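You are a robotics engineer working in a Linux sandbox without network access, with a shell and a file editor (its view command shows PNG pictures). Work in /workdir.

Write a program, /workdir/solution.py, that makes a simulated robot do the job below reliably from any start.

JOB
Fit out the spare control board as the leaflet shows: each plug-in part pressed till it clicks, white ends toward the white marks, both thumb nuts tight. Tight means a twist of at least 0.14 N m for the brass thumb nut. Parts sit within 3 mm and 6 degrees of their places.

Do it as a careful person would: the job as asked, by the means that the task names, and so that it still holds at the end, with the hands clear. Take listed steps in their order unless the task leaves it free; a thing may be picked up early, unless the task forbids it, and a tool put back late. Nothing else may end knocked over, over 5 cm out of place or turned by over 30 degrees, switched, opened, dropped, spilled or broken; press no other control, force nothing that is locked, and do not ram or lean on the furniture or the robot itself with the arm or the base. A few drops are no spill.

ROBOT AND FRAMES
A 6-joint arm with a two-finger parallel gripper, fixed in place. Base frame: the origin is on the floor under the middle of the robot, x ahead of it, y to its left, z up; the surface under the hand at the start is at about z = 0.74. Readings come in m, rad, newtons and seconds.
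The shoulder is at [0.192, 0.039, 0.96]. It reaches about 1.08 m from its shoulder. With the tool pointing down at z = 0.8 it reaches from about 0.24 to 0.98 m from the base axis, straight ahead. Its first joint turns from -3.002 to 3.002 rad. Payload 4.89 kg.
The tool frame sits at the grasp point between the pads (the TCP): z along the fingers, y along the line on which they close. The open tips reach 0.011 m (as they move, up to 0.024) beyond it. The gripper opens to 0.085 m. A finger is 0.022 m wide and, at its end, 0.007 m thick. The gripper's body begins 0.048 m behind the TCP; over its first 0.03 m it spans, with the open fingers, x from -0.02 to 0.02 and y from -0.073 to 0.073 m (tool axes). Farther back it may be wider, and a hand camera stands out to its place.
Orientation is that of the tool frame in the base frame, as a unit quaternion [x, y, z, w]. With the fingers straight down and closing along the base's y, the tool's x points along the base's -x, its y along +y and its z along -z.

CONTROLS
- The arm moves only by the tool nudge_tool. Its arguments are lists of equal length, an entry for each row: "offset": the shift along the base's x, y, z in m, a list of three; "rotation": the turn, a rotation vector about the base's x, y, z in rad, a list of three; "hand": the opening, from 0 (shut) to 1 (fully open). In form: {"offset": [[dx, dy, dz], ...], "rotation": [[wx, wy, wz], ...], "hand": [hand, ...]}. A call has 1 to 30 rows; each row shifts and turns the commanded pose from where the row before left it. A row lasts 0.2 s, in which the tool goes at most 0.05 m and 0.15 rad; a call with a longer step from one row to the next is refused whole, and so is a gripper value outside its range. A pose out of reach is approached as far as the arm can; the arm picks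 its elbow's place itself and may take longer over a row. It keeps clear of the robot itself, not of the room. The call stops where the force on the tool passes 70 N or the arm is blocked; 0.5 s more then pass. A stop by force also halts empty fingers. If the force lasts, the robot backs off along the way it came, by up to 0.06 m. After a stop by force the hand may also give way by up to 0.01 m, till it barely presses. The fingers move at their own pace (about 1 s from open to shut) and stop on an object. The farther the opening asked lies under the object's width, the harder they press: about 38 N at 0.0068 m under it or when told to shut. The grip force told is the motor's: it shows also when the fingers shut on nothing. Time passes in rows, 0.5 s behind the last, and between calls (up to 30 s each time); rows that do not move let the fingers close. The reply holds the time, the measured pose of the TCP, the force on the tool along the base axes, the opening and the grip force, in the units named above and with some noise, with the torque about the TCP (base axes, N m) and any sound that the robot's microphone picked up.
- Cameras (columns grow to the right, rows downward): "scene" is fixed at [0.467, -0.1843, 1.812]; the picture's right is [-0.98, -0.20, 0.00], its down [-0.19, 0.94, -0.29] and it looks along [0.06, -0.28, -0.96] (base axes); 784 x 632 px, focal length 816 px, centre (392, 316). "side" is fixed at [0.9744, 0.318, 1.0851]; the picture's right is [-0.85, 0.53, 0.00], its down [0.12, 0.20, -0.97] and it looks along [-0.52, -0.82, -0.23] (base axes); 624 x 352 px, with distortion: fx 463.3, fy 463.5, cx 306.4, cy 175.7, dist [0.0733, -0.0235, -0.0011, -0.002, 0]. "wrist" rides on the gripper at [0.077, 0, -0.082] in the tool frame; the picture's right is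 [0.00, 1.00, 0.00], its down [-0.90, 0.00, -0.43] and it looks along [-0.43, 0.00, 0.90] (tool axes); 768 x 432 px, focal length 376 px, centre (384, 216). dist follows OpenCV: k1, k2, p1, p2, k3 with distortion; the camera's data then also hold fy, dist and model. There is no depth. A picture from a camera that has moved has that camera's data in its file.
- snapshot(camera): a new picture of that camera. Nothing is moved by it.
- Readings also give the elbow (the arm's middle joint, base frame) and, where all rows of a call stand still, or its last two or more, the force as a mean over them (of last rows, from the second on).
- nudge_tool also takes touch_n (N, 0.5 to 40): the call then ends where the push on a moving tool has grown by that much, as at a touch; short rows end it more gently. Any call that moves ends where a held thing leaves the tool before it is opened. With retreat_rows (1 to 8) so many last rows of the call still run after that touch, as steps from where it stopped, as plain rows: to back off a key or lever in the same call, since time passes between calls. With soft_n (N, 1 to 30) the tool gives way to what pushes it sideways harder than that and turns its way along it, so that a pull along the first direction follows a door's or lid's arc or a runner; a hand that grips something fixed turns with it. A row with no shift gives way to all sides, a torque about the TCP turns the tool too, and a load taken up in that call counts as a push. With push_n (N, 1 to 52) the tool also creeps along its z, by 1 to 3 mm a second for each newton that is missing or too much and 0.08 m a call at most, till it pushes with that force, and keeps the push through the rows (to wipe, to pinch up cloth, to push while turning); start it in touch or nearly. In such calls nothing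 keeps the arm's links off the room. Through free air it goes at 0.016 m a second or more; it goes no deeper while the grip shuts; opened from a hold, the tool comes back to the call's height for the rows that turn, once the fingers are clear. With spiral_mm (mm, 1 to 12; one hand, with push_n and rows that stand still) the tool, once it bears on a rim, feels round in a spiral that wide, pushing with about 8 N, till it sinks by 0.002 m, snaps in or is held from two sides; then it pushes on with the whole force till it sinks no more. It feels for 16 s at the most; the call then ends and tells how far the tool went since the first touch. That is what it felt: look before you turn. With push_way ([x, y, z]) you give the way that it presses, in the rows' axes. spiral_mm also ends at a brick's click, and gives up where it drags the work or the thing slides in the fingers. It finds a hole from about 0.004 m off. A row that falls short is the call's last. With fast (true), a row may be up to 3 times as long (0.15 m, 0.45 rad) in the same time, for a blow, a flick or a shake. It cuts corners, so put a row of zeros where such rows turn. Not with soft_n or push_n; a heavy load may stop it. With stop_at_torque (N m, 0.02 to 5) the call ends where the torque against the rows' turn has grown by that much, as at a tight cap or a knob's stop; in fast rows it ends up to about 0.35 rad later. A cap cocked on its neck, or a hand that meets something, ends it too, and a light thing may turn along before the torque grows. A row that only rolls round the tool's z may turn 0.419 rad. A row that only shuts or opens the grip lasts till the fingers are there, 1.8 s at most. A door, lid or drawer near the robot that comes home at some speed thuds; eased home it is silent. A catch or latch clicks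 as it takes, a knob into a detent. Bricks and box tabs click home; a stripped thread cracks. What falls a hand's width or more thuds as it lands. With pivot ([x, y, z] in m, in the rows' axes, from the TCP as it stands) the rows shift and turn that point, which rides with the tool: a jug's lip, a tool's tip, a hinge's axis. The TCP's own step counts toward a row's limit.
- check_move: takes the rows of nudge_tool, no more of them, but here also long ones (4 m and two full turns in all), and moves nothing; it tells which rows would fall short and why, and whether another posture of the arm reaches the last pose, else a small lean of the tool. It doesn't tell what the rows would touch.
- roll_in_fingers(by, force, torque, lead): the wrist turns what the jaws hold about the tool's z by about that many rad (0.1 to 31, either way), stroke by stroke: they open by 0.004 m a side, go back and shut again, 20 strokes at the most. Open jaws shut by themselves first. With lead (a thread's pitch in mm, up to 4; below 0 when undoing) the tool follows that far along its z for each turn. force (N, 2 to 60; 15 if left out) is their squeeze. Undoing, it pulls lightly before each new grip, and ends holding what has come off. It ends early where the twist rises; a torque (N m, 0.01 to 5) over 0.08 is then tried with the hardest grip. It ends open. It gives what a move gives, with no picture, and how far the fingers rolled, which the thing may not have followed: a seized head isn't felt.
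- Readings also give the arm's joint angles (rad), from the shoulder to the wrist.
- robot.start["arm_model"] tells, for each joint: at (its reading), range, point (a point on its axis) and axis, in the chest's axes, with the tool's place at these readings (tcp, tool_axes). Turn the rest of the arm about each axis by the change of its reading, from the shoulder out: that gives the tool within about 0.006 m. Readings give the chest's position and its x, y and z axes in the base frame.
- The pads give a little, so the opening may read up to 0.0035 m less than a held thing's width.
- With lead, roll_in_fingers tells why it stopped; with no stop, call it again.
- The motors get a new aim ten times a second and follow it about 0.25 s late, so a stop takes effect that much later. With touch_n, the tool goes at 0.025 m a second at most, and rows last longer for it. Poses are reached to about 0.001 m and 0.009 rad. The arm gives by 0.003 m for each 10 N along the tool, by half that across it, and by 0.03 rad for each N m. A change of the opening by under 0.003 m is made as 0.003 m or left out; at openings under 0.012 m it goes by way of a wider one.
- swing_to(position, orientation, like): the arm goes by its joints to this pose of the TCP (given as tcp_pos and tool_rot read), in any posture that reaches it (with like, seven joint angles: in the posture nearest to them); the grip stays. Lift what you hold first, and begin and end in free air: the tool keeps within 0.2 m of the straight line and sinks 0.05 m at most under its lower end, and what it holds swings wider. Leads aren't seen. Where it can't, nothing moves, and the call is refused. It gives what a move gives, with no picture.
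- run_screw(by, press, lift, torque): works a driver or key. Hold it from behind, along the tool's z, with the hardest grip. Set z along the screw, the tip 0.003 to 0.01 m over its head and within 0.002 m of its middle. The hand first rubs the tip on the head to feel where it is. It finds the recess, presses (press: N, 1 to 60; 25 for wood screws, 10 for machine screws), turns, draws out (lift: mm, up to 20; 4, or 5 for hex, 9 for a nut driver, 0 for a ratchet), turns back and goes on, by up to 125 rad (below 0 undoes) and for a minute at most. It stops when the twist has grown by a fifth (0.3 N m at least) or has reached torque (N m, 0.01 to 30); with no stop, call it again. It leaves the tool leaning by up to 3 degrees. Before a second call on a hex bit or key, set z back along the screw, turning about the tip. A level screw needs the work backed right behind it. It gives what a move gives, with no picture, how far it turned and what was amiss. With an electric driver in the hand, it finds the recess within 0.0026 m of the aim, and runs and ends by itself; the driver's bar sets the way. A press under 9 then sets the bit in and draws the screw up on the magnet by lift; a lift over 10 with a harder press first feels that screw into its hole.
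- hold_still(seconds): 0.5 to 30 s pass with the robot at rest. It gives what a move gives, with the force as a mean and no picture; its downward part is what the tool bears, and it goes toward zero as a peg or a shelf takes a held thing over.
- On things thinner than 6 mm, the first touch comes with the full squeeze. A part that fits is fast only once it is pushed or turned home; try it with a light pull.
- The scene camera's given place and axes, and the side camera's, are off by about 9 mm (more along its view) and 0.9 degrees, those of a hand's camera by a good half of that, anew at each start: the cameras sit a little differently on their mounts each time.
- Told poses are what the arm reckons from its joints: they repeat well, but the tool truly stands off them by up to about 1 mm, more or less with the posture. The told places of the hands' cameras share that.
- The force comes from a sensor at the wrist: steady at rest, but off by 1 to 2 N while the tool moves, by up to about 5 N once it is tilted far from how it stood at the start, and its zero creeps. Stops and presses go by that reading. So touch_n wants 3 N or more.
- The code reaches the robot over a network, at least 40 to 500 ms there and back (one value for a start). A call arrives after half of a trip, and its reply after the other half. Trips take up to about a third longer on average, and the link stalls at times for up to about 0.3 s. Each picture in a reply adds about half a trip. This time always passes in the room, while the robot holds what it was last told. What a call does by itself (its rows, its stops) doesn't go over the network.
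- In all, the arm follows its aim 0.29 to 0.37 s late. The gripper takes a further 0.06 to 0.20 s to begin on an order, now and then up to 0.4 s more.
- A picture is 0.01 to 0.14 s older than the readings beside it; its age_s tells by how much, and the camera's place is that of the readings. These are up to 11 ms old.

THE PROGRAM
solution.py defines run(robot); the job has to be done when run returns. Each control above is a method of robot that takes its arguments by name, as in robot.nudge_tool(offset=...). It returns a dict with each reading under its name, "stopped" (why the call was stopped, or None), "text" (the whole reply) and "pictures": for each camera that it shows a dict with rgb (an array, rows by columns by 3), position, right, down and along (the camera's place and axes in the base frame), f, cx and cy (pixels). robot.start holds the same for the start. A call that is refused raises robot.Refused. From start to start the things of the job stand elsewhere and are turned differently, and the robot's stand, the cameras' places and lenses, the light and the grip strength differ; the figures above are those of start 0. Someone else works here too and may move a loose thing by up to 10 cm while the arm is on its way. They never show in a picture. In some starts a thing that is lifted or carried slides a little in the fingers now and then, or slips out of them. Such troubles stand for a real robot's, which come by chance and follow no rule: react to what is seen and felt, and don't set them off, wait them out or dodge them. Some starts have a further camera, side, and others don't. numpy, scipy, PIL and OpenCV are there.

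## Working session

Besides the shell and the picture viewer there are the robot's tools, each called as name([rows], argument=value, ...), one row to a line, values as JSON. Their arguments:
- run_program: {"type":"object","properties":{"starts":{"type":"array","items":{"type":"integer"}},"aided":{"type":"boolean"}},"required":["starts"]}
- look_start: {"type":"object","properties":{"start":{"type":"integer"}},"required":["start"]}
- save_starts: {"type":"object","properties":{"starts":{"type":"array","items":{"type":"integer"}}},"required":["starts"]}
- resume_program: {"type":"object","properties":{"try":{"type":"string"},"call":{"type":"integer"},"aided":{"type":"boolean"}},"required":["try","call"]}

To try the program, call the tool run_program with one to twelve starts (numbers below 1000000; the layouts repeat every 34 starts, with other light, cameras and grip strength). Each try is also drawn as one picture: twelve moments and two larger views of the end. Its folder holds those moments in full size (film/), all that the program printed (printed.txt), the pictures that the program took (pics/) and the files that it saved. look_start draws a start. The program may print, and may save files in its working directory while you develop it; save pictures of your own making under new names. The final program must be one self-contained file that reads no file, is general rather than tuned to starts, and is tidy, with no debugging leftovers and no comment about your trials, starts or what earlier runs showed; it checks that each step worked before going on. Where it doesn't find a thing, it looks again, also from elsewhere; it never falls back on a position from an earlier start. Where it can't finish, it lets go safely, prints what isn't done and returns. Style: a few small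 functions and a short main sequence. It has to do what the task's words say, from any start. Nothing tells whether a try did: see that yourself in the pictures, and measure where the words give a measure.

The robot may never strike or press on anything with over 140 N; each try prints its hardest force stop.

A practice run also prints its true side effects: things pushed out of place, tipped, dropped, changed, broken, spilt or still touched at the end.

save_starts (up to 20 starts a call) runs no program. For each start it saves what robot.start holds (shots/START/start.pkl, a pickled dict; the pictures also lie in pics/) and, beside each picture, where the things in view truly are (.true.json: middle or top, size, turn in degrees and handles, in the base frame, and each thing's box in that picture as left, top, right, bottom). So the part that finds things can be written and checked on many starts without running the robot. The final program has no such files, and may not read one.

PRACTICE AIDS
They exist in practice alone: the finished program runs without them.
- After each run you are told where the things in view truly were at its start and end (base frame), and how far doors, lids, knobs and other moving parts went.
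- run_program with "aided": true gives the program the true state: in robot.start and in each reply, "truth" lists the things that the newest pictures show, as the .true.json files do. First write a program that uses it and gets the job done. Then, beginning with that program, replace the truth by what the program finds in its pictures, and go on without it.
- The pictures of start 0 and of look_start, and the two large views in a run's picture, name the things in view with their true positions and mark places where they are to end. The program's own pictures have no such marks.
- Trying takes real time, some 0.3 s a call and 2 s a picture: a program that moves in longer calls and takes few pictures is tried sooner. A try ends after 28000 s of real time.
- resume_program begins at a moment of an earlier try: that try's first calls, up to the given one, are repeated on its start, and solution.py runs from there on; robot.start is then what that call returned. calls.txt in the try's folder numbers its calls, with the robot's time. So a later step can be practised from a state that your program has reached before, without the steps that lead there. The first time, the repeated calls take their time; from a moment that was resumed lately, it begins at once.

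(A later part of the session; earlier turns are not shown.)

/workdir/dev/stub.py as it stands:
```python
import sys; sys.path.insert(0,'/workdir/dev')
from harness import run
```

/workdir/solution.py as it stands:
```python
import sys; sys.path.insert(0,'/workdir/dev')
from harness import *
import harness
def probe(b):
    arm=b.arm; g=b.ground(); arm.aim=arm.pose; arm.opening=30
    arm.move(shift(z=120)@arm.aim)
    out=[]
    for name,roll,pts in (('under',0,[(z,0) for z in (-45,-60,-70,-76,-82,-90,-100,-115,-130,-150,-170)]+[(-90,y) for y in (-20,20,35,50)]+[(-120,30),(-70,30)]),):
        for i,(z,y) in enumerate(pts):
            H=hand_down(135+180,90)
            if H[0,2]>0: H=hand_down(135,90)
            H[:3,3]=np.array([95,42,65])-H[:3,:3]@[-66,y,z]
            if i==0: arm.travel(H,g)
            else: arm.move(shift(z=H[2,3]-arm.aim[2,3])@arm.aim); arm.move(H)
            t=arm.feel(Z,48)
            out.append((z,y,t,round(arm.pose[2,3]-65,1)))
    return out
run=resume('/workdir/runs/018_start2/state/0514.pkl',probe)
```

```bash
cd /workdir && cp dev/stub.py solution.py && wc -l src/*.py && ls dev runs && cat src/a_geometry.py src/b_models.py
```

```text
   82 src/a_geometry.py
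  189 src/b_models.py
  269 src/c_vision.py
  200 src/d_arm.py
  151 src/e_look.py
  110 src/f_parts.py
  139 src/g_bench.py
  131 src/h_plan.py
  221 src/i_work.py
 1492 total
dev:
__pycache__
ba.py
boards.pkl
cal.pkl
cal4.pkl
collect.py
dims.py
ed.py
fit2.py
fit3.py
fitboard.py
fitparts.py
fix.pkl
h0.py
h1.py
harness.py
hood4.pkl
kin.py
lg.sh
lib.py
parts.pkl
rect.py
stub.py
sum.py
t1.py
t10.py
t11.py
t12.py
t13.py
t14.py
t15.py
t16.py
t17.py
t2.py
t3.py
t4.py
t5.py
t6.py
t7.py
t8.py
t9.py

runs:
002_start1
004_start1
005_start4
006_start4
007_start4
008_start4
009_start4
010_start48
011_start1
012_start36
012_start37
012_start40
012_start42
012_start44
012_start48
012_start50
012_start53
012_start58
012_start61
012_start64
012_start65
013_start1
014_start1
015_start1
016_start1
017_start1
017_start2
017_start3
018_start2
018_start3
018_start4
018_start5
018_start6
018_start7
019_start2
020_start2
"""Fit out the control board: drivers, processor, relays, fuses, hood and thumb nuts.

Every thing is a small solid model that is fitted to the pictures. Grasps are chosen against a
height map of those models; a part that lies badly is turned over on a free patch of the table.
Lengths are in mm and angles in degrees; poses are 4x4 matrices in the base frame.
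"""
from collections import namedtuple
from functools import cached_property, lru_cache
from itertools import product

import cv2
import numpy as np
from numpy.linalg import inv, norm
from scipy.optimize import least_squares
from scipy.spatial.transform import Rotation

X, Y, Z = np.eye(3)
RANDOM = np.random.default_rng(0)


# ---------------------------------------------------------------- geometry

def unit(vectors):
    return vectors / np.maximum(norm(vectors, axis=-1, keepdims=True), 1e-9)


def dot(a, b):
    return (a * b).sum(-1)


def ramp(values, zero, one):
    return np.clip((values - zero) / (one - zero), 0, 1)


def pose(rotation=np.eye(3), place=np.zeros(3)):
    rotation, place = np.asarray(rotation), np.asarray(place)
    result = np.zeros(np.broadcast_shapes(rotation.shape[:-2], place.shape[:-1]) + (4, 4))
    result[..., :3, :3], result[..., :3, 3], result[..., 3, 3] = rotation, place, 1
    return result


def shift(x=0.0, y=0.0, z=0.0):
    return pose(place=np.stack(np.broadcast_arrays(x, y, z), -1))


def spin(axis, degrees):
    return pose(Rotation.from_rotvec(np.multiply.outer(degrees, axis), degrees=True).as_matrix())


def apply(poses, points):
    return points @ poses[..., :3, :3].swapaxes(-1, -2) + (
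        poses[..., None, :3, 3] if poses.ndim > 2 else poses[:3, 3])


def twisted(poses, twist, pivot):
    """The poses shifted by twist[:3] and turned by twist[3:] (rad) about the pivot."""
    turn = Rotation.from_rotvec(twist[..., 3:]).as_matrix()
    return pose(turn, pivot + twist[..., :3] - dot(turn, pivot[..., None, :])) @ poses


def turn_between(a, b):
    """The rotation vector (rad) that takes the orientation of a to that of b."""
    return Rotation.from_matrix(b[..., :3, :3] @ a[..., :3, :3].swapaxes(-1, -2)).as_rotvec()


def angle_between(a, b):
    return np.degrees(norm(turn_between(a, b), axis=-1))


def heading(vector):
    return np.degrees(np.arctan2(vector[..., 1], vector[..., 0]))


def ball_points(count):
    height = 1 - (2 * np.arange(count) + 1) / count
    around = np.arange(count) * np.pi * (3 - 5 ** 0.5)
    across = np.sqrt(1 - height ** 2)
    return np.c_[across * np.cos(around), across * np.sin(around), height]


def lattice(*axes):
    return np.stack(np.meshgrid(*axes, indexing="ij"), -1).reshape(-1, len(axes))


# ---------------------------------------------------------------- solid models

COLOURS = ("none grey metal hole black white red orange brass yellow green teal blue purple").split()
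NONE, GREY, METAL, HOLE, BLACK, WHITE, RED, ORANGE, BRASS, YELLOW, GREEN, TEAL, BLUE, PURPLE = range(14)
DIRECTIONS = ball_points(400)


class Prism:
    """A convex outline drawn up from low to high; with no height it is a printed patch."""

    def __init__(self, outline, low, high, colour, taper=1.0):
        self.colour, self.flat = colour, high == low
        self.bottom = np.c_[outline * taper, np.full(len(outline), low)]
        self.top = np.c_[outline, np.full(len(outline), high + 0.05 * self.flat)]
        self.corners = np.r_[self.bottom, self.top]
        self.sides = unit(np.cross(np.roll(self.top, -1, 0) - self.top, self.top - self.bottom))
        self.normals = np.r_[self.sides, [Z, -Z]]
        self.offsets = np.r_[dot(self.sides, self.top), self.top[0, 2], -low]

    def cast(self, origins, rays):
        """How far along each ray the prism begins, or infinity."""
        slope = np.tensordot(self.normals, rays, (1, -1)) + 1e-12
        reach = (self.offsets - np.tensordot(origins, self.normals, (-1, 1)))
        reach = np.moveaxis(reach + np.zeros(rays.shape[:-1] + (1,)), -1, 0) / slope
        enter = np.where(slope < 0, reach, -np.inf).max(0)
        leave = np.where(slope > 0, reach, np.inf).min(0)
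        return np.where((enter < leave) & (leave > 0), enter, np.inf)

    def edges(self):
        """Each edge as its two ends, the normals of its two faces and whether it is a smooth one."""
        for i, side in enumerate(self.sides):
            j = (i + 1) % len(self.sides)
            yield self.top[i], self.top[j], Z, Z if self.flat else side, False
            if not self.flat:
                yield self.bottom[i], self.bottom[j], -Z, side, False
                yield self.bottom[j], self.top[j], side, self.sides[j], len(self.sides) > 4


def block(x, y, width, depth, low, high, colour):
    outline = np.array([[-1, -1], [1, -1], [1, 1], [-1, 1]]) * [width / 2, depth / 2]
    return Prism(outline + [x, y], low, high, colour)


def disc(x, y, diameter, low, high, colour, sides=12, taper=1.0):
    around = np.arange(sides) * 2 * np.pi / sides
    return Prism(np.c_[np.cos(around), np.sin(around)] * diameter / 2 + [x, y], low, high, colour, taper)


def draw_evenly(weights, count):
    total = np.cumsum(weights + 1e-12)
    return np.searchsorted(total, (np.arange(count) + 0.5) / count * total[-1])


class Shape:
    """A thing made of prisms, with samples of its edges and of its look from each direction."""

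    TELLING = {NONE: 0, GREY: 0.1, METAL: 0.3, WHITE: 2, PURPLE: 4, HOLE: 6}

    def __init__(self, prisms, spacing, samples=64):
        self.prisms, self.spacing, self.samples = prisms, spacing, samples
        self.corners = np.concatenate([prism.corners for prism in prisms])
        self.centre = (self.corners.min(0) + self.corners.max(0)) / 2
        self.radius = norm(self.corners - self.centre, axis=1).max()
        self.colours = np.array([prism.colour for prism in prisms])

    @cached_property
    def edge_samples(self):
        rows = []
        for a, b, first, second, smooth in (e for prism in self.prisms for e in prism.edges()):
            length = norm(b - a)
            count = max(1, int(length / self.spacing))
            if length > 1.9:
                rows += [(a + (b - a) * (i + 0.5) / count, unit(b - a), first, second, smooth,
                          length / count) for i in range(count)]
        return [np.array(column) for column in zip(*rows)]

    def cast(self, origins, rays):
        return np.array([prism.cast(origins, rays) for prism in self.prisms])

    def edges_seen(self, eye):
        """Points, tangents and lengths of the edge pieces that show from the eye."""
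        points, tangents, first, second, smooth, lengths = self.edge_samples
        sight = unit(eye - points)
        facing = np.c_[dot(sight, first), dot(sight, second)] > 0.02
        seen = np.flatnonzero(facing.any(1) & ~(smooth & facing.all(1)))
        lifted = points[seen] + 0.1 * (first + second)[seen]
        seen = seen[np.isinf(self.cast(lifted, sight[seen]).min(0))]
        return points[seen], tangents[seen], lengths[seen]

    @lru_cache(maxsize=None)
    def aspect(self, index):
        """Evenly weighted face and edge samples as seen from one of the DIRECTIONS."""
        way = DIRECTIONS[index]
        across = unit(np.cross(way, [0.3, 0.5, 0.8]))
        plane = np.array([across, np.cross(way, across)])
        outline = (self.corners - self.centre) @ plane.T
        low, high = outline.min(0), outline.max(0)
        origins = self.centre + lattice(*np.linspace(low, high, 40).T) @ plane + way * self.radius
        depths = self.cast(origins, np.broadcast_to(-way, origins.shape))
        depth, colours = depths.min(0), self.colours[depths.argmin(0)]
        area = np.isfinite(depth) * [self.TELLING.get(c, 1) for c in colours] * np.prod(high - low)
        spots = draw_evenly(area, self.samples)
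        points, tangents, lengths = self.edges_seen(self.centre + way * 1e4)
        lengths = lengths * norm(np.cross(tangents, way), axis=1)
        pieces = draw_evenly(lengths, self.samples)
        places = np.r_[origins[spots] - way * np.minimum(depth[spots, None], 1e3), points[pieces]]
        return (np.float32(places.T), np.float32(tangents[pieces].T), colours[spots],
                area.mean(), lengths.sum())


DRIVER_X, RELAY_X, POST_X = (-57, -19, 19, 57), (-22, 18), (-95, 95)
FUSE_X = {RED: 56, BLUE: 83, YELLOW: 110}
PROCESSOR_X, BACK_ROW, FRONT_ROW = -80, 42, -34
PRINT, RIM, SEAT, SHOULDER, STUD = 12, 21, 15, 54, 65

BOARD = Shape(
    [block(0, 0, 265, 171, 0, 10.4, TEAL), block(0, 0, 250, 156, 10.4, PRINT, GREEN)]
    + [block(x, 0, 20, 24, 0, 3, TEAL) for x in (-142, 142)]
    + [disc(x, 0, 8, 3, 7, METAL) for x in (-143, 143)]
    + [disc(x, y, 6, PRINT, 14, METAL) for x, y in product((-120, 120), (-72, 72))]
    + [block(x, BACK_ROW, 18, 22.5, PRINT, RIM, BLACK) for x in DRIVER_X]
    + [block(x, 25, 18, 6, PRINT, PRINT, WHITE) for x in DRIVER_X]
    + [block(x, 72, 20.8, 8.4, PRINT, 22, GREEN) for x in DRIVER_X]
    + [disc(x + 13, 14, 5, PRINT, 19, METAL) for x in DRIVER_X]
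    + [block(PROCESSOR_X, FRONT_ROW, 21, 48, PRINT, RIM, BLACK),
       block(PROCESSOR_X, -64, 20, 6, PRINT, PRINT, WHITE)]
    + [block(x, FRONT_ROW, 18.3, 21, PRINT, RIM, BLACK) for x in RELAY_X]
    + [block(x, FRONT_ROW, 9.5, 22.5, PRINT, RIM, BLACK) for x in FUSE_X.values()]
    + [block(x, -53, 14, 8, PRINT, PRINT, colour) for colour, x in FUSE_X.items()]
    + [disc(x, BACK_ROW, 10, PRINT, SHOULDER, BRASS) for x in POST_X]
    + [disc(x, BACK_ROW, 5, SHOULDER, STUD, BRASS) for x in POST_X], 4, 250)
MODULE_HOLDER = Shape(
    [block(0, 0, 110, 240, 0, 14, GREY), block(-25.5, -62, 15, 42, 14, 14, BLACK)]
    + [block(x, y, 12.4, 17, 14, 14, BLACK)
       for x, y in ((-26, 85), (26, 85), (-26, 25), (26, 25), (26, -35), (26, -90))], 5, 150)
HOOD_HOLDER = Shape(
    [block(0, 0, 125, 240, 0, 14, GREY), block(29, 0, 10, 190, 14, 21, NONE)]
    + [block(-37.5, y, 2, 15, 14, 14, BLACK) for y in (5, 50, 95)]
    + [disc(-37.5, y, 4, 14, 32, METAL) for y in (-45, -95)], 5, 150)
HOOD = Shape(
    [block(0, 0, 216, 44, 0, 13, TEAL)]
    + [block(x, 0, 6, 26, 13, 13, NONE) for x in range(-66, 67, 12)]
    + [disc(x, 0, 6, 13, 13, NONE, 8) for x in POST_X], 4, 150)
LEAFLET = Shape(
    [block(0, 148.5, 420, 297, -2, 0, METAL)]
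    + [block(100, 47, 106, 71, 0, 0, GREEN),
       Prism(np.array([[-162, 37], [-62, 12], [-39, 62], [-134, 83]]), 0, 0, GREEN)]
    + [block(x, 128, 76, 46, 0, 0, GREEN) for x in (-158, -52, 47)]
    + [block(x, 222, 76, 46, 0, 0, GREEN) for x in (-150, -50, 55, 150)], 10, 200)
LEAFLET_LEAN = 63

DRIVER = Shape([block(0, 0, 12, 16, 0, 6, BLACK), block(0, 0, 16, 22.6, 6, 11.2, BLACK),
                block(0, 0, 16, 22.6, 11.2, 12.7, PURPLE), block(0, 3.1, 14, 15, 12.7, 25.6, METAL),
                block(0, -8.7, 16.8, 5.6, 7, 13, WHITE)], 1.5)
PROCESSOR = Shape([block(0, 0, 15, 41, 0, 6, BLACK), block(0, 0, 20, 48, 6, 11.2, BLACK),
                   block(0, 0, 20, 48, 11.2, 12.8, BLUE), block(0, 8, 15, 18, 12.8, 16, METAL),
                   block(0, -21.8, 21, 5.6, 7.4, 13, WHITE),
                   block(0, -10, 6, 6, 12.8, 14, BLACK)], 2)
RELAY = Shape([block(0, 0, 12, 15, 0, 6, BLACK), block(0, 0, 17, 20, 6, 28, ORANGE)], 1.5)
NUT = Shape([disc(0, 0, 22, 4.5, 13.5, BRASS, 16), disc(0, 0, 22, 0, 4.5, BRASS, 16, 0.7),
             disc(0, 0, 5.8, 13.5, 13.5, HOLE), disc(0, 0, 5.8, -0.05, 0, HOLE)], 1.5)


def fuse_shape(colour):
    return Shape([block(0, y, 1, 4.8, 0, 6, METAL) for y in (-4.5, 4.5)]
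                 + [block(0, 0, 4, 18.4, 6, 16.5, colour), block(0, 0, 5, 19.2, 16.5, 18.5, colour)], 1.2)


def finger_tip(opening):
    """How far the finger tips stand beyond the TCP."""
    return np.sqrt(57.5 ** 2 - (opening / 2 - 5.5) ** 2) - 33


def finger_prisms(opening):
    half, tip = opening / 2, finger_tip(opening)
    parts = ((22, 7.5, tip - 10, tip), (22, 14, tip - 40, tip - 10), (40, 31, -80, tip - 40))
    return [block(0, side * (half + thick / 2), width, thick, low, high, NONE)
            for side in (-1, 1) for width, thick, low, high in parts]


class Thing:
    def __init__(self, shape, place):
        self.shape, self.pose = shape, place

    @property
    def centre(self):
        return apply(self.pose, self.shape.centre)
```

```bash
cd /workdir && cat src/c_vision.py src/d_arm.py
```

```text
# ---------------------------------------------------------------- pictures

HUES = {RED: (2, 9), ORANGE: (21, 9), BRASS: (40, 6), YELLOW: (50, 6), GREEN: (130, 35),
        TEAL: (180, 18), BLUE: (220, 18), PURPLE: (280, 35)}
WARM = (ORANGE, BRASS, YELLOW)


class Camera:
    def __init__(self, place, focal, middle, size):
        self.pose, self.focal, self.middle, self.size = place, focal, np.array(middle), np.array(size)

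    def project(self, points):
        local = apply(inv(self.pose), points)
        return local[..., :2] / np.maximum(local[..., 2:], 1) * self.focal + self.middle

    def depth(self, points):
        return (points - self.pose[:3, 3]) @ self.pose[:3, 2]

    def rays(self, pixels):
        flat = (pixels - self.middle) / self.focal
        return flat @ self.pose[:3, :2].T + self.pose[:3, 2]

    def on_level(self, pixels, height):
        rays = self.rays(pixels)
        return self.pose[:3, 3] + rays * (height - self.pose[2, 3]) / np.minimum(rays[..., 2:], -1e-3)

    def window(self, points, margin=0):
        pixels = self.project(points)
        low = np.clip(pixels.min(0) - margin, 0, self.size).astype(int)
        return low, np.clip(pixels.max(0) + margin + 2, 0, self.size).astype(int)

    def render(self, things):
        """The depth and the colour that the things' models give each pixel."""
        depths = np.full(self.size[::-1], np.inf, np.float32)
        colours = np.zeros(self.size[::-1], np.uint8)
        for thing in things:
            local = Camera(inv(thing.pose) @ self.pose, self.focal, self.middle, self.size)
            for prism in thing.shape.prisms:
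                (left, top), (right, bottom) = local.window(prism.corners)
                pixels = np.moveaxis(np.mgrid[top:bottom, left:right][::-1], 0, -1)
                depth = prism.cast(local.pose[:3, 3], local.rays(pixels))
                nearer = depth < depths[top:bottom, left:right]
                depths[top:bottom, left:right][nearer] = depth[nearer]
                colours[top:bottom, left:right][nearer] = prism.colour
        return depths, colours


class View(Camera):
    """A picture. The mount corrects the camera's told place; the cover hides what lies behind it."""

    def __init__(self, picture, base, mount=np.eye(4), cover=()):
        axes = Rotation.from_matrix(np.transpose([picture[k] for k in ("right", "down", "along")]))
        self.told = base @ pose(axes.as_matrix(), np.multiply(picture["position"], 1000))
        self.rgb = picture["rgb"]
        super().__init__(self.told @ mount, picture["f"], [picture["cx"] - 0.5, picture["cy"] - 0.5],
                         self.rgb.shape[1::-1])
        self.hide(cover)

    def hide(self, cover):
        self.cover = list(cover)
        self.cover_depth = cv2.erode(self.render(cover)[0], np.ones((7, 7)))

    @cached_property
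    def linear(self):
        return cv2.GaussianBlur((np.float32(self.rgb) / 255) ** 2.2, (0, 0), 0.6)

    @cached_property
    def tones(self):
        """Hue, vividness, brightness and coloured glare, judged against the grey of the table."""
        image = cv2.GaussianBlur(np.float32(self.rgb), (0, 0), 0.6)
        _, saturation, value = cv2.split(cv2.cvtColor(image, cv2.COLOR_RGB2HSV))
        grey = (saturation < 0.3) & (value > 50) & (value < 245) & np.isinf(self.cover_depth)
        cast = np.median(image[grey][::7] / value[grey][::7, None], 0) if grey.any() else np.ones(3)
        image = np.minimum(image / np.float32(cast / cast.max()), 255)
        hue, saturation, value = cv2.split(cv2.cvtColor(image, cv2.COLOR_RGB2HSV))
        vivid = ramp(saturation, 0.2, 0.4) * ramp(saturation * value, 8, 20)
        glare = ramp(value, 245, 253) * ramp(saturation, 0.05, 0.15)
        level = np.where(grey, value, np.median(value[grey]) if grey.any() else value)
        level = cv2.resize(cv2.medianBlur(np.uint8(level[::4, ::4]), 31), tuple(self.size))
        return np.float16([hue, vivid, value / np.maximum(level, 10), glare])

    def likeness(self, colour, crop=np.s_[:, :]):
        """From -1 to 1, how well each pixel goes with the colour."""
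        hue, vivid, light, glare = (np.float32(tone[crop]) for tone in self.tones)
        if colour in HUES:
            middle, spread = HUES[colour]
            off = abs((hue - middle + 180) % 360 - 180)
            bleached = 0.75 * glare * (hue > middle) * (hue < 66) * (colour in WARM)
            return 1.7 * np.maximum(vivid * ramp(off, 1.6 * spread, 0.7 * spread), bleached) - 0.7
        if colour == HOLE:
            return 1.6 * ramp(light, 0.7, 0.35) - 0.6
        plain = {BLACK: 1.6 * ramp(light, 0.85, 0.4) - 0.6,
                 WHITE: ramp(light, 1.0, 1.3) - 0.2 - 0.6 * ramp(light, 0.7, 0.4),
                 GREY: ramp(light, 1.1, 0.8) - 0.5}.get(colour, 0)
        return plain * (1 - vivid) - 0.7 * vivid

    @cached_property
    def outlines(self):
        """Thin edges as two maps: their strength times the cosine and sine of twice their angle."""
        image = np.log(cv2.GaussianBlur(np.float32(self.rgb), (0, 0), 0.8) + 25)
        dx, dy = (cv2.Sobel(image, -1, *order, scale=1 / 8) for order in ((1, 0), (0, 1)))
        double = np.stack([dot(dx, dx) - dot(dy, dy), 2 * dot(dx, dy)])
        size = np.hypot(*double) + 1e-9
        angle = np.arctan2(double[1], double[0]) / 2
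        rows, columns = np.indices(size.shape, np.float32)
        crest = np.all([size >= cv2.remap(size, columns + s * np.cos(angle), rows + s * np.sin(angle),
                                          cv2.INTER_LINEAR) for s in (-1, 1)], 0)
        return np.float16(double / size * crest * ramp(np.sqrt(size), 0.015, 0.09))

    def edge_offsets(self, pixels, normals, reach):
        """How far along each normal the nearest clear edge lies, and how clear it is."""
        steps = np.arange(-reach - 1.5, reach + 1.6, 0.5)
        lines = pixels[:, None] + steps[:, None] * normals[:, None]
        beside = normals[:, None, ::-1] * [1, -1]
        profile = sum(cv2.remap(self.linear, np.float32(lines + k * beside), None, cv2.INTER_CUBIC)
                      for k in (-1, 0, 1)) / 3
        slope = norm(profile[:, 2:] - profile[:, :-2], axis=-1)
        slope *= 116 / np.maximum(profile.mean((1, 2)), 0.005)[:, None] ** 0.55
        before, here, after, steps = slope[:, :-2], slope[:, 1:-1], slope[:, 2:], steps[2:-2]
        peak = (here >= before) & (here >= after)
        best = (here * peak * np.exp(-0.5 * (steps / (0.6 * reach)) ** 2)).argmax(1)
        a, b, c = (values[np.arange(len(best)), best] for values in (before, here, after))
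        offsets = steps[best] + 0.25 * np.clip((a - c) / (a - 2 * b + c - 1e-6), -1, 1)
        return offsets, ramp(b, 2, 14) * peak.any(1)


# ---------------------------------------------------------------- fitting models to pictures

FREE, LEVEL, FLAT = (1, 1, 1, 1, 1, 1), (1, 1, 1, 0, 0, 1), (1, 1, 0, 0, 0, 1)
SHIFTS, ACROSS, UP_DOWN = (1, 1, 1, 0, 0, 0), (1, 1, 0, 0, 0, 0), (0, 1, 0, 0, 0, 0)


class Evidence:
    """Rates poses of one shape against the part of one view around some points."""

    def __init__(self, shape, view, around, backdrop=()):
        self.shape, self.view = shape, view
        self.scale = view.focal / max(np.median(view.depth(around)), 50)
        self.low, high = view.window(around, 1.3 * shape.radius * self.scale)
        self.low = np.minimum(self.low, view.size - 3)
        high = np.maximum(high, self.low + 3)
        crop = np.s_[self.low[1]:high[1], self.low[0]:high[0]]
        self.camera = Camera(view.pose, view.focal, view.middle - self.low, high - self.low)
        depth, known = self.camera.render(backdrop)
        self.depth = np.minimum(depth + 3, view.cover_depth[crop])
        self.depth[[0, -1]] = self.depth[:, [0, -1]] = 0
        self.colours = np.unique(shape.colours)
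        layers = [np.minimum(view.likeness(colour, crop),
                             1 - cv2.dilate(np.uint8(known == colour), np.ones((5, 5))) * (colour > METAL))
                  for colour in self.colours]
        self.sharp = np.float16([*view.outlines[:, crop[0], crop[1]], *layers])
        self.layer = np.searchsorted(self.colours, np.arange(len(COLOURS))) + 2
        self.blur(0)

    def blur(self, size):
        sigma = max(size * self.scale, 0.8)
        maps = np.array([cv2.GaussianBlur(layer, (0, 0), sigma) for layer in np.float32(self.sharp)])
        maps[:2] *= 2.5 * np.sqrt(0.8 * sigma)
        self.maps = np.float16(maps)

    def rate(self, poses):
        """The colour and the edge rating of each pose."""
        shape, count = self.shape, self.shape.samples
        local = inv(self.view.pose) @ poses
        eyes = -dot(local[:, :3, :3].swapaxes(1, 2), local[:, None, :3, 3]) - shape.centre
        used, which = np.unique((eyes @ DIRECTIONS.T).argmax(1), return_inverse=True)
        places, tangents, colours, area, length = (
            np.array(column)[which] for column in zip(*map(shape.aspect, used)))
        local = np.float32(local[:, :3])
        points = local[..., :3] @ places + local[..., 3:]
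        flat = points[:, :2] / np.maximum(points[:, 2:], 1)
        u, v = (np.clip(flat[:, i] * np.float32(self.camera.focal) + np.float32(self.camera.middle[i] + 0.5),
                        0, self.camera.size[i] - 1).astype(np.int32) for i in (0, 1))
        cell = v * np.int32(self.camera.size[0]) + u
        shown = points[:, 2] < self.depth.take(cell)
        faces = np.float32(self.maps.take(self.layer[colours] * self.depth.size + cell[:, :count]))
        tangents = local[..., :3] @ tangents
        du, dv = (tangents[:, :2] - flat[..., count:] * tangents[:, 2:]).swapaxes(0, 1)
        edges = (self.maps[0].take(cell[:, count:]) * (dv * dv - du * du)
                 - self.maps[1].take(cell[:, count:]) * 2 * du * dv) / (du * du + dv * dv + 1e-6)
        return np.array([(faces * shown[:, :count]).mean(1) * area / shape.radius ** 2,
                         (edges * shown[:, count:]).mean(1) * length / shape.radius / 5])


def rate(evidence, poses):
    return np.mean([each.rate(poses).sum(0) for each in evidence], 0)


def distinct(shape, poses, scores, apart, count):
    """Indices of the best poses whose corners lie apart from those of any better one."""
    axes = np.array([Z]) if shape is NUT else np.eye(3)
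    corners = apply(poses, shape.centre + np.r_[axes, -axes] * shape.radius * 0.7)
    left, kept = np.argsort(-scores), []
    while len(left) and len(kept) < count:
        kept.append(left[0])
        left = left[norm(corners[left] - corners[left[0]], axis=-1).max(1) > apart]
    return np.array(kept)


def climb(evidence, poses, freedom, stages, axes=np.eye(3)):
    """Improve many poses at once by random steps, from blurred evidence to sharp, keeping the best."""
    shape = evidence[0].shape
    for size, rounds, count in stages:
        for each in evidence:
            each.blur(size)
        scores = rate(evidence, poses)
        tries = max(1, 300 // len(poses))
        for _ in range(rounds):
            spread = size * np.repeat([0.8, 1.2 / shape.radius], 3) * RANDOM.uniform(0.3, 1.5)
            trials = np.tile(poses, (tries, 1, 1))
            twist = (RANDOM.normal(size=(len(trials), 6)) * spread * freedom) @ np.kron(np.eye(2), axes.T)
            trials = twisted(trials, twist, apply(trials, shape.centre[None])[:, 0])
            rated = np.r_[scores, rate(evidence, trials)]
            best = rated.reshape(tries + 1, -1).argmax(0) * len(poses) + np.arange(len(poses))
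            poses, scores = np.r_[poses, trials][best], rated[best]
        kept = distinct(shape, poses, scores, 1.5 * size, count)
        poses, scores = poses[kept], scores[kept]
    return poses, scores


def edge_terms(thing, view, reach, pivot):
    """For each visible edge sample: how a twist about the pivot moves it, its offset and its weight."""
    points, tangents, _ = thing.shape.edges_seen(apply(inv(thing.pose), view.pose[:3, 3]))
    points, tangents = apply(thing.pose, points), tangents @ thing.pose[:3, :3].T
    pixels, depth = view.project(points), view.depth(points)
    u, v = np.clip(pixels, 0, view.size - 1).astype(int).T
    shown = ((pixels > 5) & (pixels < view.size - 6)).all(1) & (depth > 20)
    shown &= view.cover_depth[v, u] > depth
    if not shown.any():
        return np.zeros((0, 6)), np.zeros(0), np.zeros(0)
    points, tangents, pixels = points[shown], tangents[shown], pixels[shown]
    normals = unit(view.project(points + 0.1 * tangents) - pixels)[:, ::-1] * [1, -1]
    slopes = np.stack([dot(view.project(points + 0.01 * axis) - pixels, normals) for axis in (X, Y, Z)], 1) * 100
    return np.c_[slopes, np.cross(points - pivot, slopes)], *view.edge_offsets(pixels, normals, reach)


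def robust_step(slopes, offsets, weights, reach, stiffness, pull=0):
    step = np.zeros(slopes.shape[1])
    for _ in range(5):
        trust = weights / (1 + ((offsets - slopes @ step) / (0.25 * reach)) ** 2)
        step = np.linalg.solve(slopes.T @ (slopes * trust[:, None]) + stiffness,
                               slopes.T @ (trust * offsets) + pull)
    return step


def refine(thing, views, freedom=FREE, reaches=(3, 2, 2), axes=np.eye(3)):
    """Pull the thing's edges onto those in the views, along the free axes only."""
    basis = np.kron(np.eye(2), axes) * np.repeat([1, 1 / thing.shape.radius], 3) * freedom
    for reach in reaches:
        pivot = thing.centre
        slopes, offsets, weights = map(np.concatenate, zip(*(edge_terms(thing, v, reach, pivot) for v in views)))
        step = robust_step(slopes @ basis, offsets, weights, reach, 2 * np.eye(6))
        thing.pose = twisted(thing.pose, basis @ step, pivot)
    return float(np.sum(weights * (abs(offsets) < 1)) / max(len(weights), 20))


def track(thing, view, freedom, backdrop=()):
    """Follow a thing across the view; says how far it has gone, or infinity if it does not show."""
    axes, before = view.pose[:3, :3], thing.centre
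    evidence = [Evidence(thing.shape, view, before + 5 * DIRECTIONS, backdrop)]
    moved = climb(evidence, thing.pose[None], freedom, [(1.2, 3, 1), (0.6, 4, 1)], axes)[0][0]
    guesses = [Thing(thing.shape, thing.pose), Thing(thing.shape, moved)]
    support = np.array([refine(guess, [view], freedom, axes=axes) for guess in guesses])
    if support.max() < 0.33:
        return np.inf
    thing.pose = guesses[np.argmax(support + [0.06, 0])].pose
    return norm(thing.centre - before)


# ---------------------------------------------------------------- room for the hand

WALL = 380
OVERHEAD = Camera(shift(50, -50, 1e5) @ spin(X, 180), 1e5, [750, 550], [1500, 1100])


def hand_down(yaw, pitch=0.0):
    """The fingers pointing down; a positive pitch leans the hand with its camera on the high side."""
    return spin(Z, yaw) @ spin(Y, np.add(pitch, 180))


def lean(poses):
    return np.degrees(np.arccos(np.clip(-poses[..., 2, 2], -1, 1)))


@lru_cache(maxsize=None)
def hand_points(opening):
    """Points on the fingers, and coarser ones on the knuckles, the gripper's body and the camera."""
    prisms = finger_prisms(opening)
    body = [block(0, 0, 40, 130 + opening / 5, -110, -65, NONE), block(62, 0, 70, 36, -125, -62, NONE)]
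    body += [disc(0, 0, 80, z - 15, z, NONE, 16) for z in range(-78, -190, -30)]
    fingers = Shape(prisms[:2] + prisms[3:5], 2.6)
    coarse = Shape([prisms[2], prisms[5], *body], 14)
    return [np.r_[shape.corners, shape.edge_samples[0]] for shape in (fingers, coarse)]


class Ground:
    """The height map of some things on the bench."""

    def __init__(self, things):
        self.height = np.maximum(OVERHEAD.pose[2, 3] - OVERHEAD.render(things)[0], 0).astype(np.float32)
        self.height[:int(OVERHEAD.project(Y * WALL)[1])] = 2000
        self.widened = {}

    def heights(self, x, y, margin):
        if margin not in self.widened:
            self.widened[margin] = cv2.dilate(self.height, np.ones((2 * margin + 1,) * 2))
        left, back = np.float32(OVERHEAD.on_level(np.zeros(2), 0)[:2])
        return cv2.remap(self.widened[margin], x - left, back - y, cv2.INTER_NEAREST, borderMode=cv2.BORDER_REPLICATE)

    def under(self, points, margin=0):
        """The greatest height within the margin of each point."""
        x, y = (np.float32(points[..., i]).reshape(len(points) if points.ndim > 1 else 1, -1) for i in (0, 1))
        return self.heights(x, y, margin).reshape(points.shape[:-1])[()]

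    def gap(self, poses, points, margin):
        """How far the points, carried by each of the poses, could sink before they meet the ground."""
        points, rows = np.float32(np.c_[points, np.ones(len(points))].T), np.float32(poses).reshape(-1, 4, 4)
        gaps = np.zeros(len(rows))
        for first in range(0, len(rows), 200):
            x, y, z = (rows[first:first + 200, i] @ points for i in range(3))
            gaps[first:first + 200] = (z - self.heights(x, y, margin)).min(1)
        return gaps.reshape(poses.shape[:-2])[()]

    def room(self, poses, opening, margin):
        """How far the hand at each pose could sink before it comes too near to something."""
        fingers, body = hand_points(round(opening))
        return np.minimum(self.gap(poses, fingers, margin), self.gap(poses, body, margin + 6) - 4)


# ---------------------------------------------------------------- the arm

class Arm:
    """The robot, with poses in the bench's frame."""

    def __init__(self, robot):
        self.robot, self.reply = robot, robot.start
        self.base, self.mount, self.fingers = shift(z=-740), np.eye(4), np.eye(4)
        self.aim, self.opening, self.load, self.clicks = self.pose, 85, None, 0
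        model = robot.start["arm_model"]
        joints = np.add(model["point"], robot.start["chest position"]) * 1000
        side, along = np.array(model["axis"][1]), np.array(model["tool_axes"][2])
        hand = np.subtract(model["tcp"], model["point"][5]) * 1000
        self.shoulder, self.offset = joints[0], (joints[5] - joints[0]) @ side
        self.upper, self.fore = (norm(np.cross(joints[b] - joints[a], side)) for a, b in ((1, 3), (3, 4)))
        self.hand_length, self.wrist_length = hand @ along, norm(np.cross(hand, along))
        self.lens = inv(self.pose) @ View(robot.start["pictures"]["wrist"], self.base).told

    @property
    def pose(self):
        rotation = Rotation.from_quat(self.reply["tool_rot"]).as_matrix()
        return self.base @ pose(rotation, np.multiply(self.reply["tcp_pos"], 1000)) @ self.fingers

    @property
    def width(self):
        return self.reply["gripper_width"] * 1000

    def rebase(self, origin):
        self.base, self.aim = inv(origin) @ self.base, inv(origin) @ self.aim

    def posture(self, poses):
        """For tool poses: the joint angles (rad) and points along the forearm and the wrist."""
        local = inv(self.base) @ poses
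        x, z = local[..., :3, 0], local[..., :3, 2]
        centre = local[..., :3, 3] - self.hand_length * z - self.shoulder
        radius = np.maximum(norm(centre[..., :2], axis=-1), self.offset)
        pan = np.radians(heading(centre)) - np.arcsin(self.offset / radius)
        out = np.stack([np.cos(pan), np.sin(pan), 0 * pan], -1)
        side = np.cross(Z, out)
        link = unit(np.cross(z, side))
        wrist = centre - self.wrist_length * link
        ahead, up = dot(wrist, out), wrist[..., 2]
        stretch = (ahead ** 2 + up ** 2 - self.upper ** 2 - self.fore ** 2) / (2 * self.upper * self.fore)
        elbow = np.arccos(np.clip(stretch, -1, 1))
        lift = np.arctan2(ahead, up) - np.arctan2(self.fore * np.sin(elbow), self.upper + self.fore * np.cos(elbow))
        angles = [pan, lift, elbow, lift + elbow + np.arctan2(link[..., 2], dot(link, out)),
                  np.arccos(np.clip(dot(z, side), -1, 1)), np.arctan2(dot(np.cross(x, link), z), -dot(link, x))]
        points = np.stack([centre, wrist, wrist - self.offset * side], -2) + self.shoulder
        return np.stack(angles, -1), apply(self.base, points)

    def slack(self, poses, ground):
        """Roughly how many rad each pose is from a joint's stop, the robot's stand or the ground."""
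        angles, points = self.posture(poses)
        joints = np.minimum(angles - [-2.9, -0.5, 0.22, 0, 0.45, -2.95], [2.9, 1.9, 2.65, 4.3, 2.45, 2.95] - angles)
        off_stand = norm((poses - self.base)[..., :2, 3], axis=-1) - 330
        off_ground = ground.gap(pose(place=points), np.zeros((1, 3)), 60).min(-1) - 75
        return np.minimum(joints.min(-1), np.minimum(off_stand, off_ground) / 100)

    def reaches(self, poses, ground):
        return self.slack(poses, ground) > 0

    def follow(self, poses, **options):
        """Go through the poses, a row for each; says whether nothing stopped the hand."""
        for first in range(0, len(poses), 30):
            aims = np.array([self.aim, *poses[first:first + 30]])
            rows = inv(self.base) @ aims @ inv(self.fingers)
            self.reply = self.robot.nudge_tool(
                offset=(np.diff(rows[:, :3, 3], axis=0) / 1000).tolist(),
                rotation=turn_between(rows[:-1], rows[1:]).tolist(),
                hand=[self.opening / 85] * (len(rows) - 1), **options)
            self.aim = aims[-1]
            self.clicks += "snap" in self.reply["text"]
            if self.reply["stopped"] or "out of reach" in self.reply["text"]:
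                self.aim = self.pose
                return False
        return True

    def line(self, start, goal, step=45.0):
        count = int(max(norm((goal - start)[:3, 3]) / step, angle_between(start, goal) / 8)) + 1
        share = np.arange(1, count + 1)[:, None] / count
        twist = np.r_[(goal - start)[:3, 3], turn_between(start, goal)]
        return list(twisted(start, share * twist, start[:3, 3]))

    def move(self, goal, step=45.0, **options):
        return self.follow(self.line(self.aim, goal, step), **options)

    def grip(self, opening):
        self.opening = float(np.clip(opening, 0, 85))
        self.follow([self.aim] * 2)

    def close_in(self, goal, way, distances):
        """Come warily to the goal from along the way, leg by leg, making up for the joints' lag."""
        return all(self.move(self.aim @ inv(self.pose) @ shift(*way * distance) @ goal, 3, touch_n=6)
                   for distance in distances)

    def feel(self, way, distance):
        """Sink against the way till something is touched; says whether it was."""
        return not self.move(shift(*way * -distance) @ self.aim, 1, touch_n=3.5)

    def crossing(self, start, goal):
        """Poses that lead round the robot from start to goal and keep the last joint off its stops."""
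        ends = np.array([start, goal])
        pan, roll = self.posture(ends)[0][:, [0, 5]].T
        tilts = unit(np.cross(ends[:, :3, 2], Z)) * np.radians(lean(ends))[:, None]
        yaws = heading(-(Rotation.from_rotvec(-tilts).as_matrix() @ ends[:, :3, :3])[:, :, 0])
        yaws[1] -= 360 * np.round((np.diff(yaws) - np.degrees(np.diff(pan - roll)))[0] / 360)
        pivot = apply(self.base, self.shoulder) * [1, 1, 0]
        spokes = ends[:, :3, 3] - pivot
        bearings = np.unwrap(np.radians(heading(spokes)))
        table = np.c_[norm(spokes[:, :2], axis=1), bearings, spokes[:, 2], yaws, tilts]
        length = max(norm(spokes[1] - spokes[0]) / 40,
                     (abs(yaws[1] - yaws[0]) + np.degrees(norm(tilts[1] - tilts[0]))) / 8.4)
        while True:
            rows = np.linspace(*table, int(length) + 2)
            places = pivot + np.c_[rows[:, 0] * np.cos(rows[:, 1]), rows[:, 0] * np.sin(rows[:, 1]), rows[:, 2]]
            if norm(np.diff(places, axis=0), axis=1).max() < 48:
                return pose(Rotation.from_rotvec(rows[:, 4:]).as_matrix(), places) @ hand_down(rows[:, 3])
            length += 1

    def travel(self, goal, ground, headroom=30):
        """Rise, cross over and sink to the goal, as low as the ground allows."""
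        start, best = self.aim, None
        for level in (0, 60, 80, 100, 125, 150, 190, 240, 300, 360):
            across = self.crossing(*(shift(z=max(level - end[2, 3], 0)) @ end for end in (start, goal)))
            room = ground.room(across, max(self.width, self.opening), 10).min()
            if self.load is not None:
                room = min(room, ground.gap(across, self.load, 15).min())
            merit = min(room, headroom) - 30 * (~self.reaches(across, ground)).mean()
            if best is None or merit > best[0]:
                best = merit, across
            if merit >= headroom:
                break
        across = best[1]
        return self.follow([*self.line(start, across[0], 25), *across[1:], *self.line(across[-1], goal, 25), goal])

    def look(self):
        hand = Thing(Shape(finger_prisms(self.width), 2), self.pose)
        return View(self.robot.snapshot(camera="wrist")["pictures"]["wrist"], self.base, self.mount, [hand])
```

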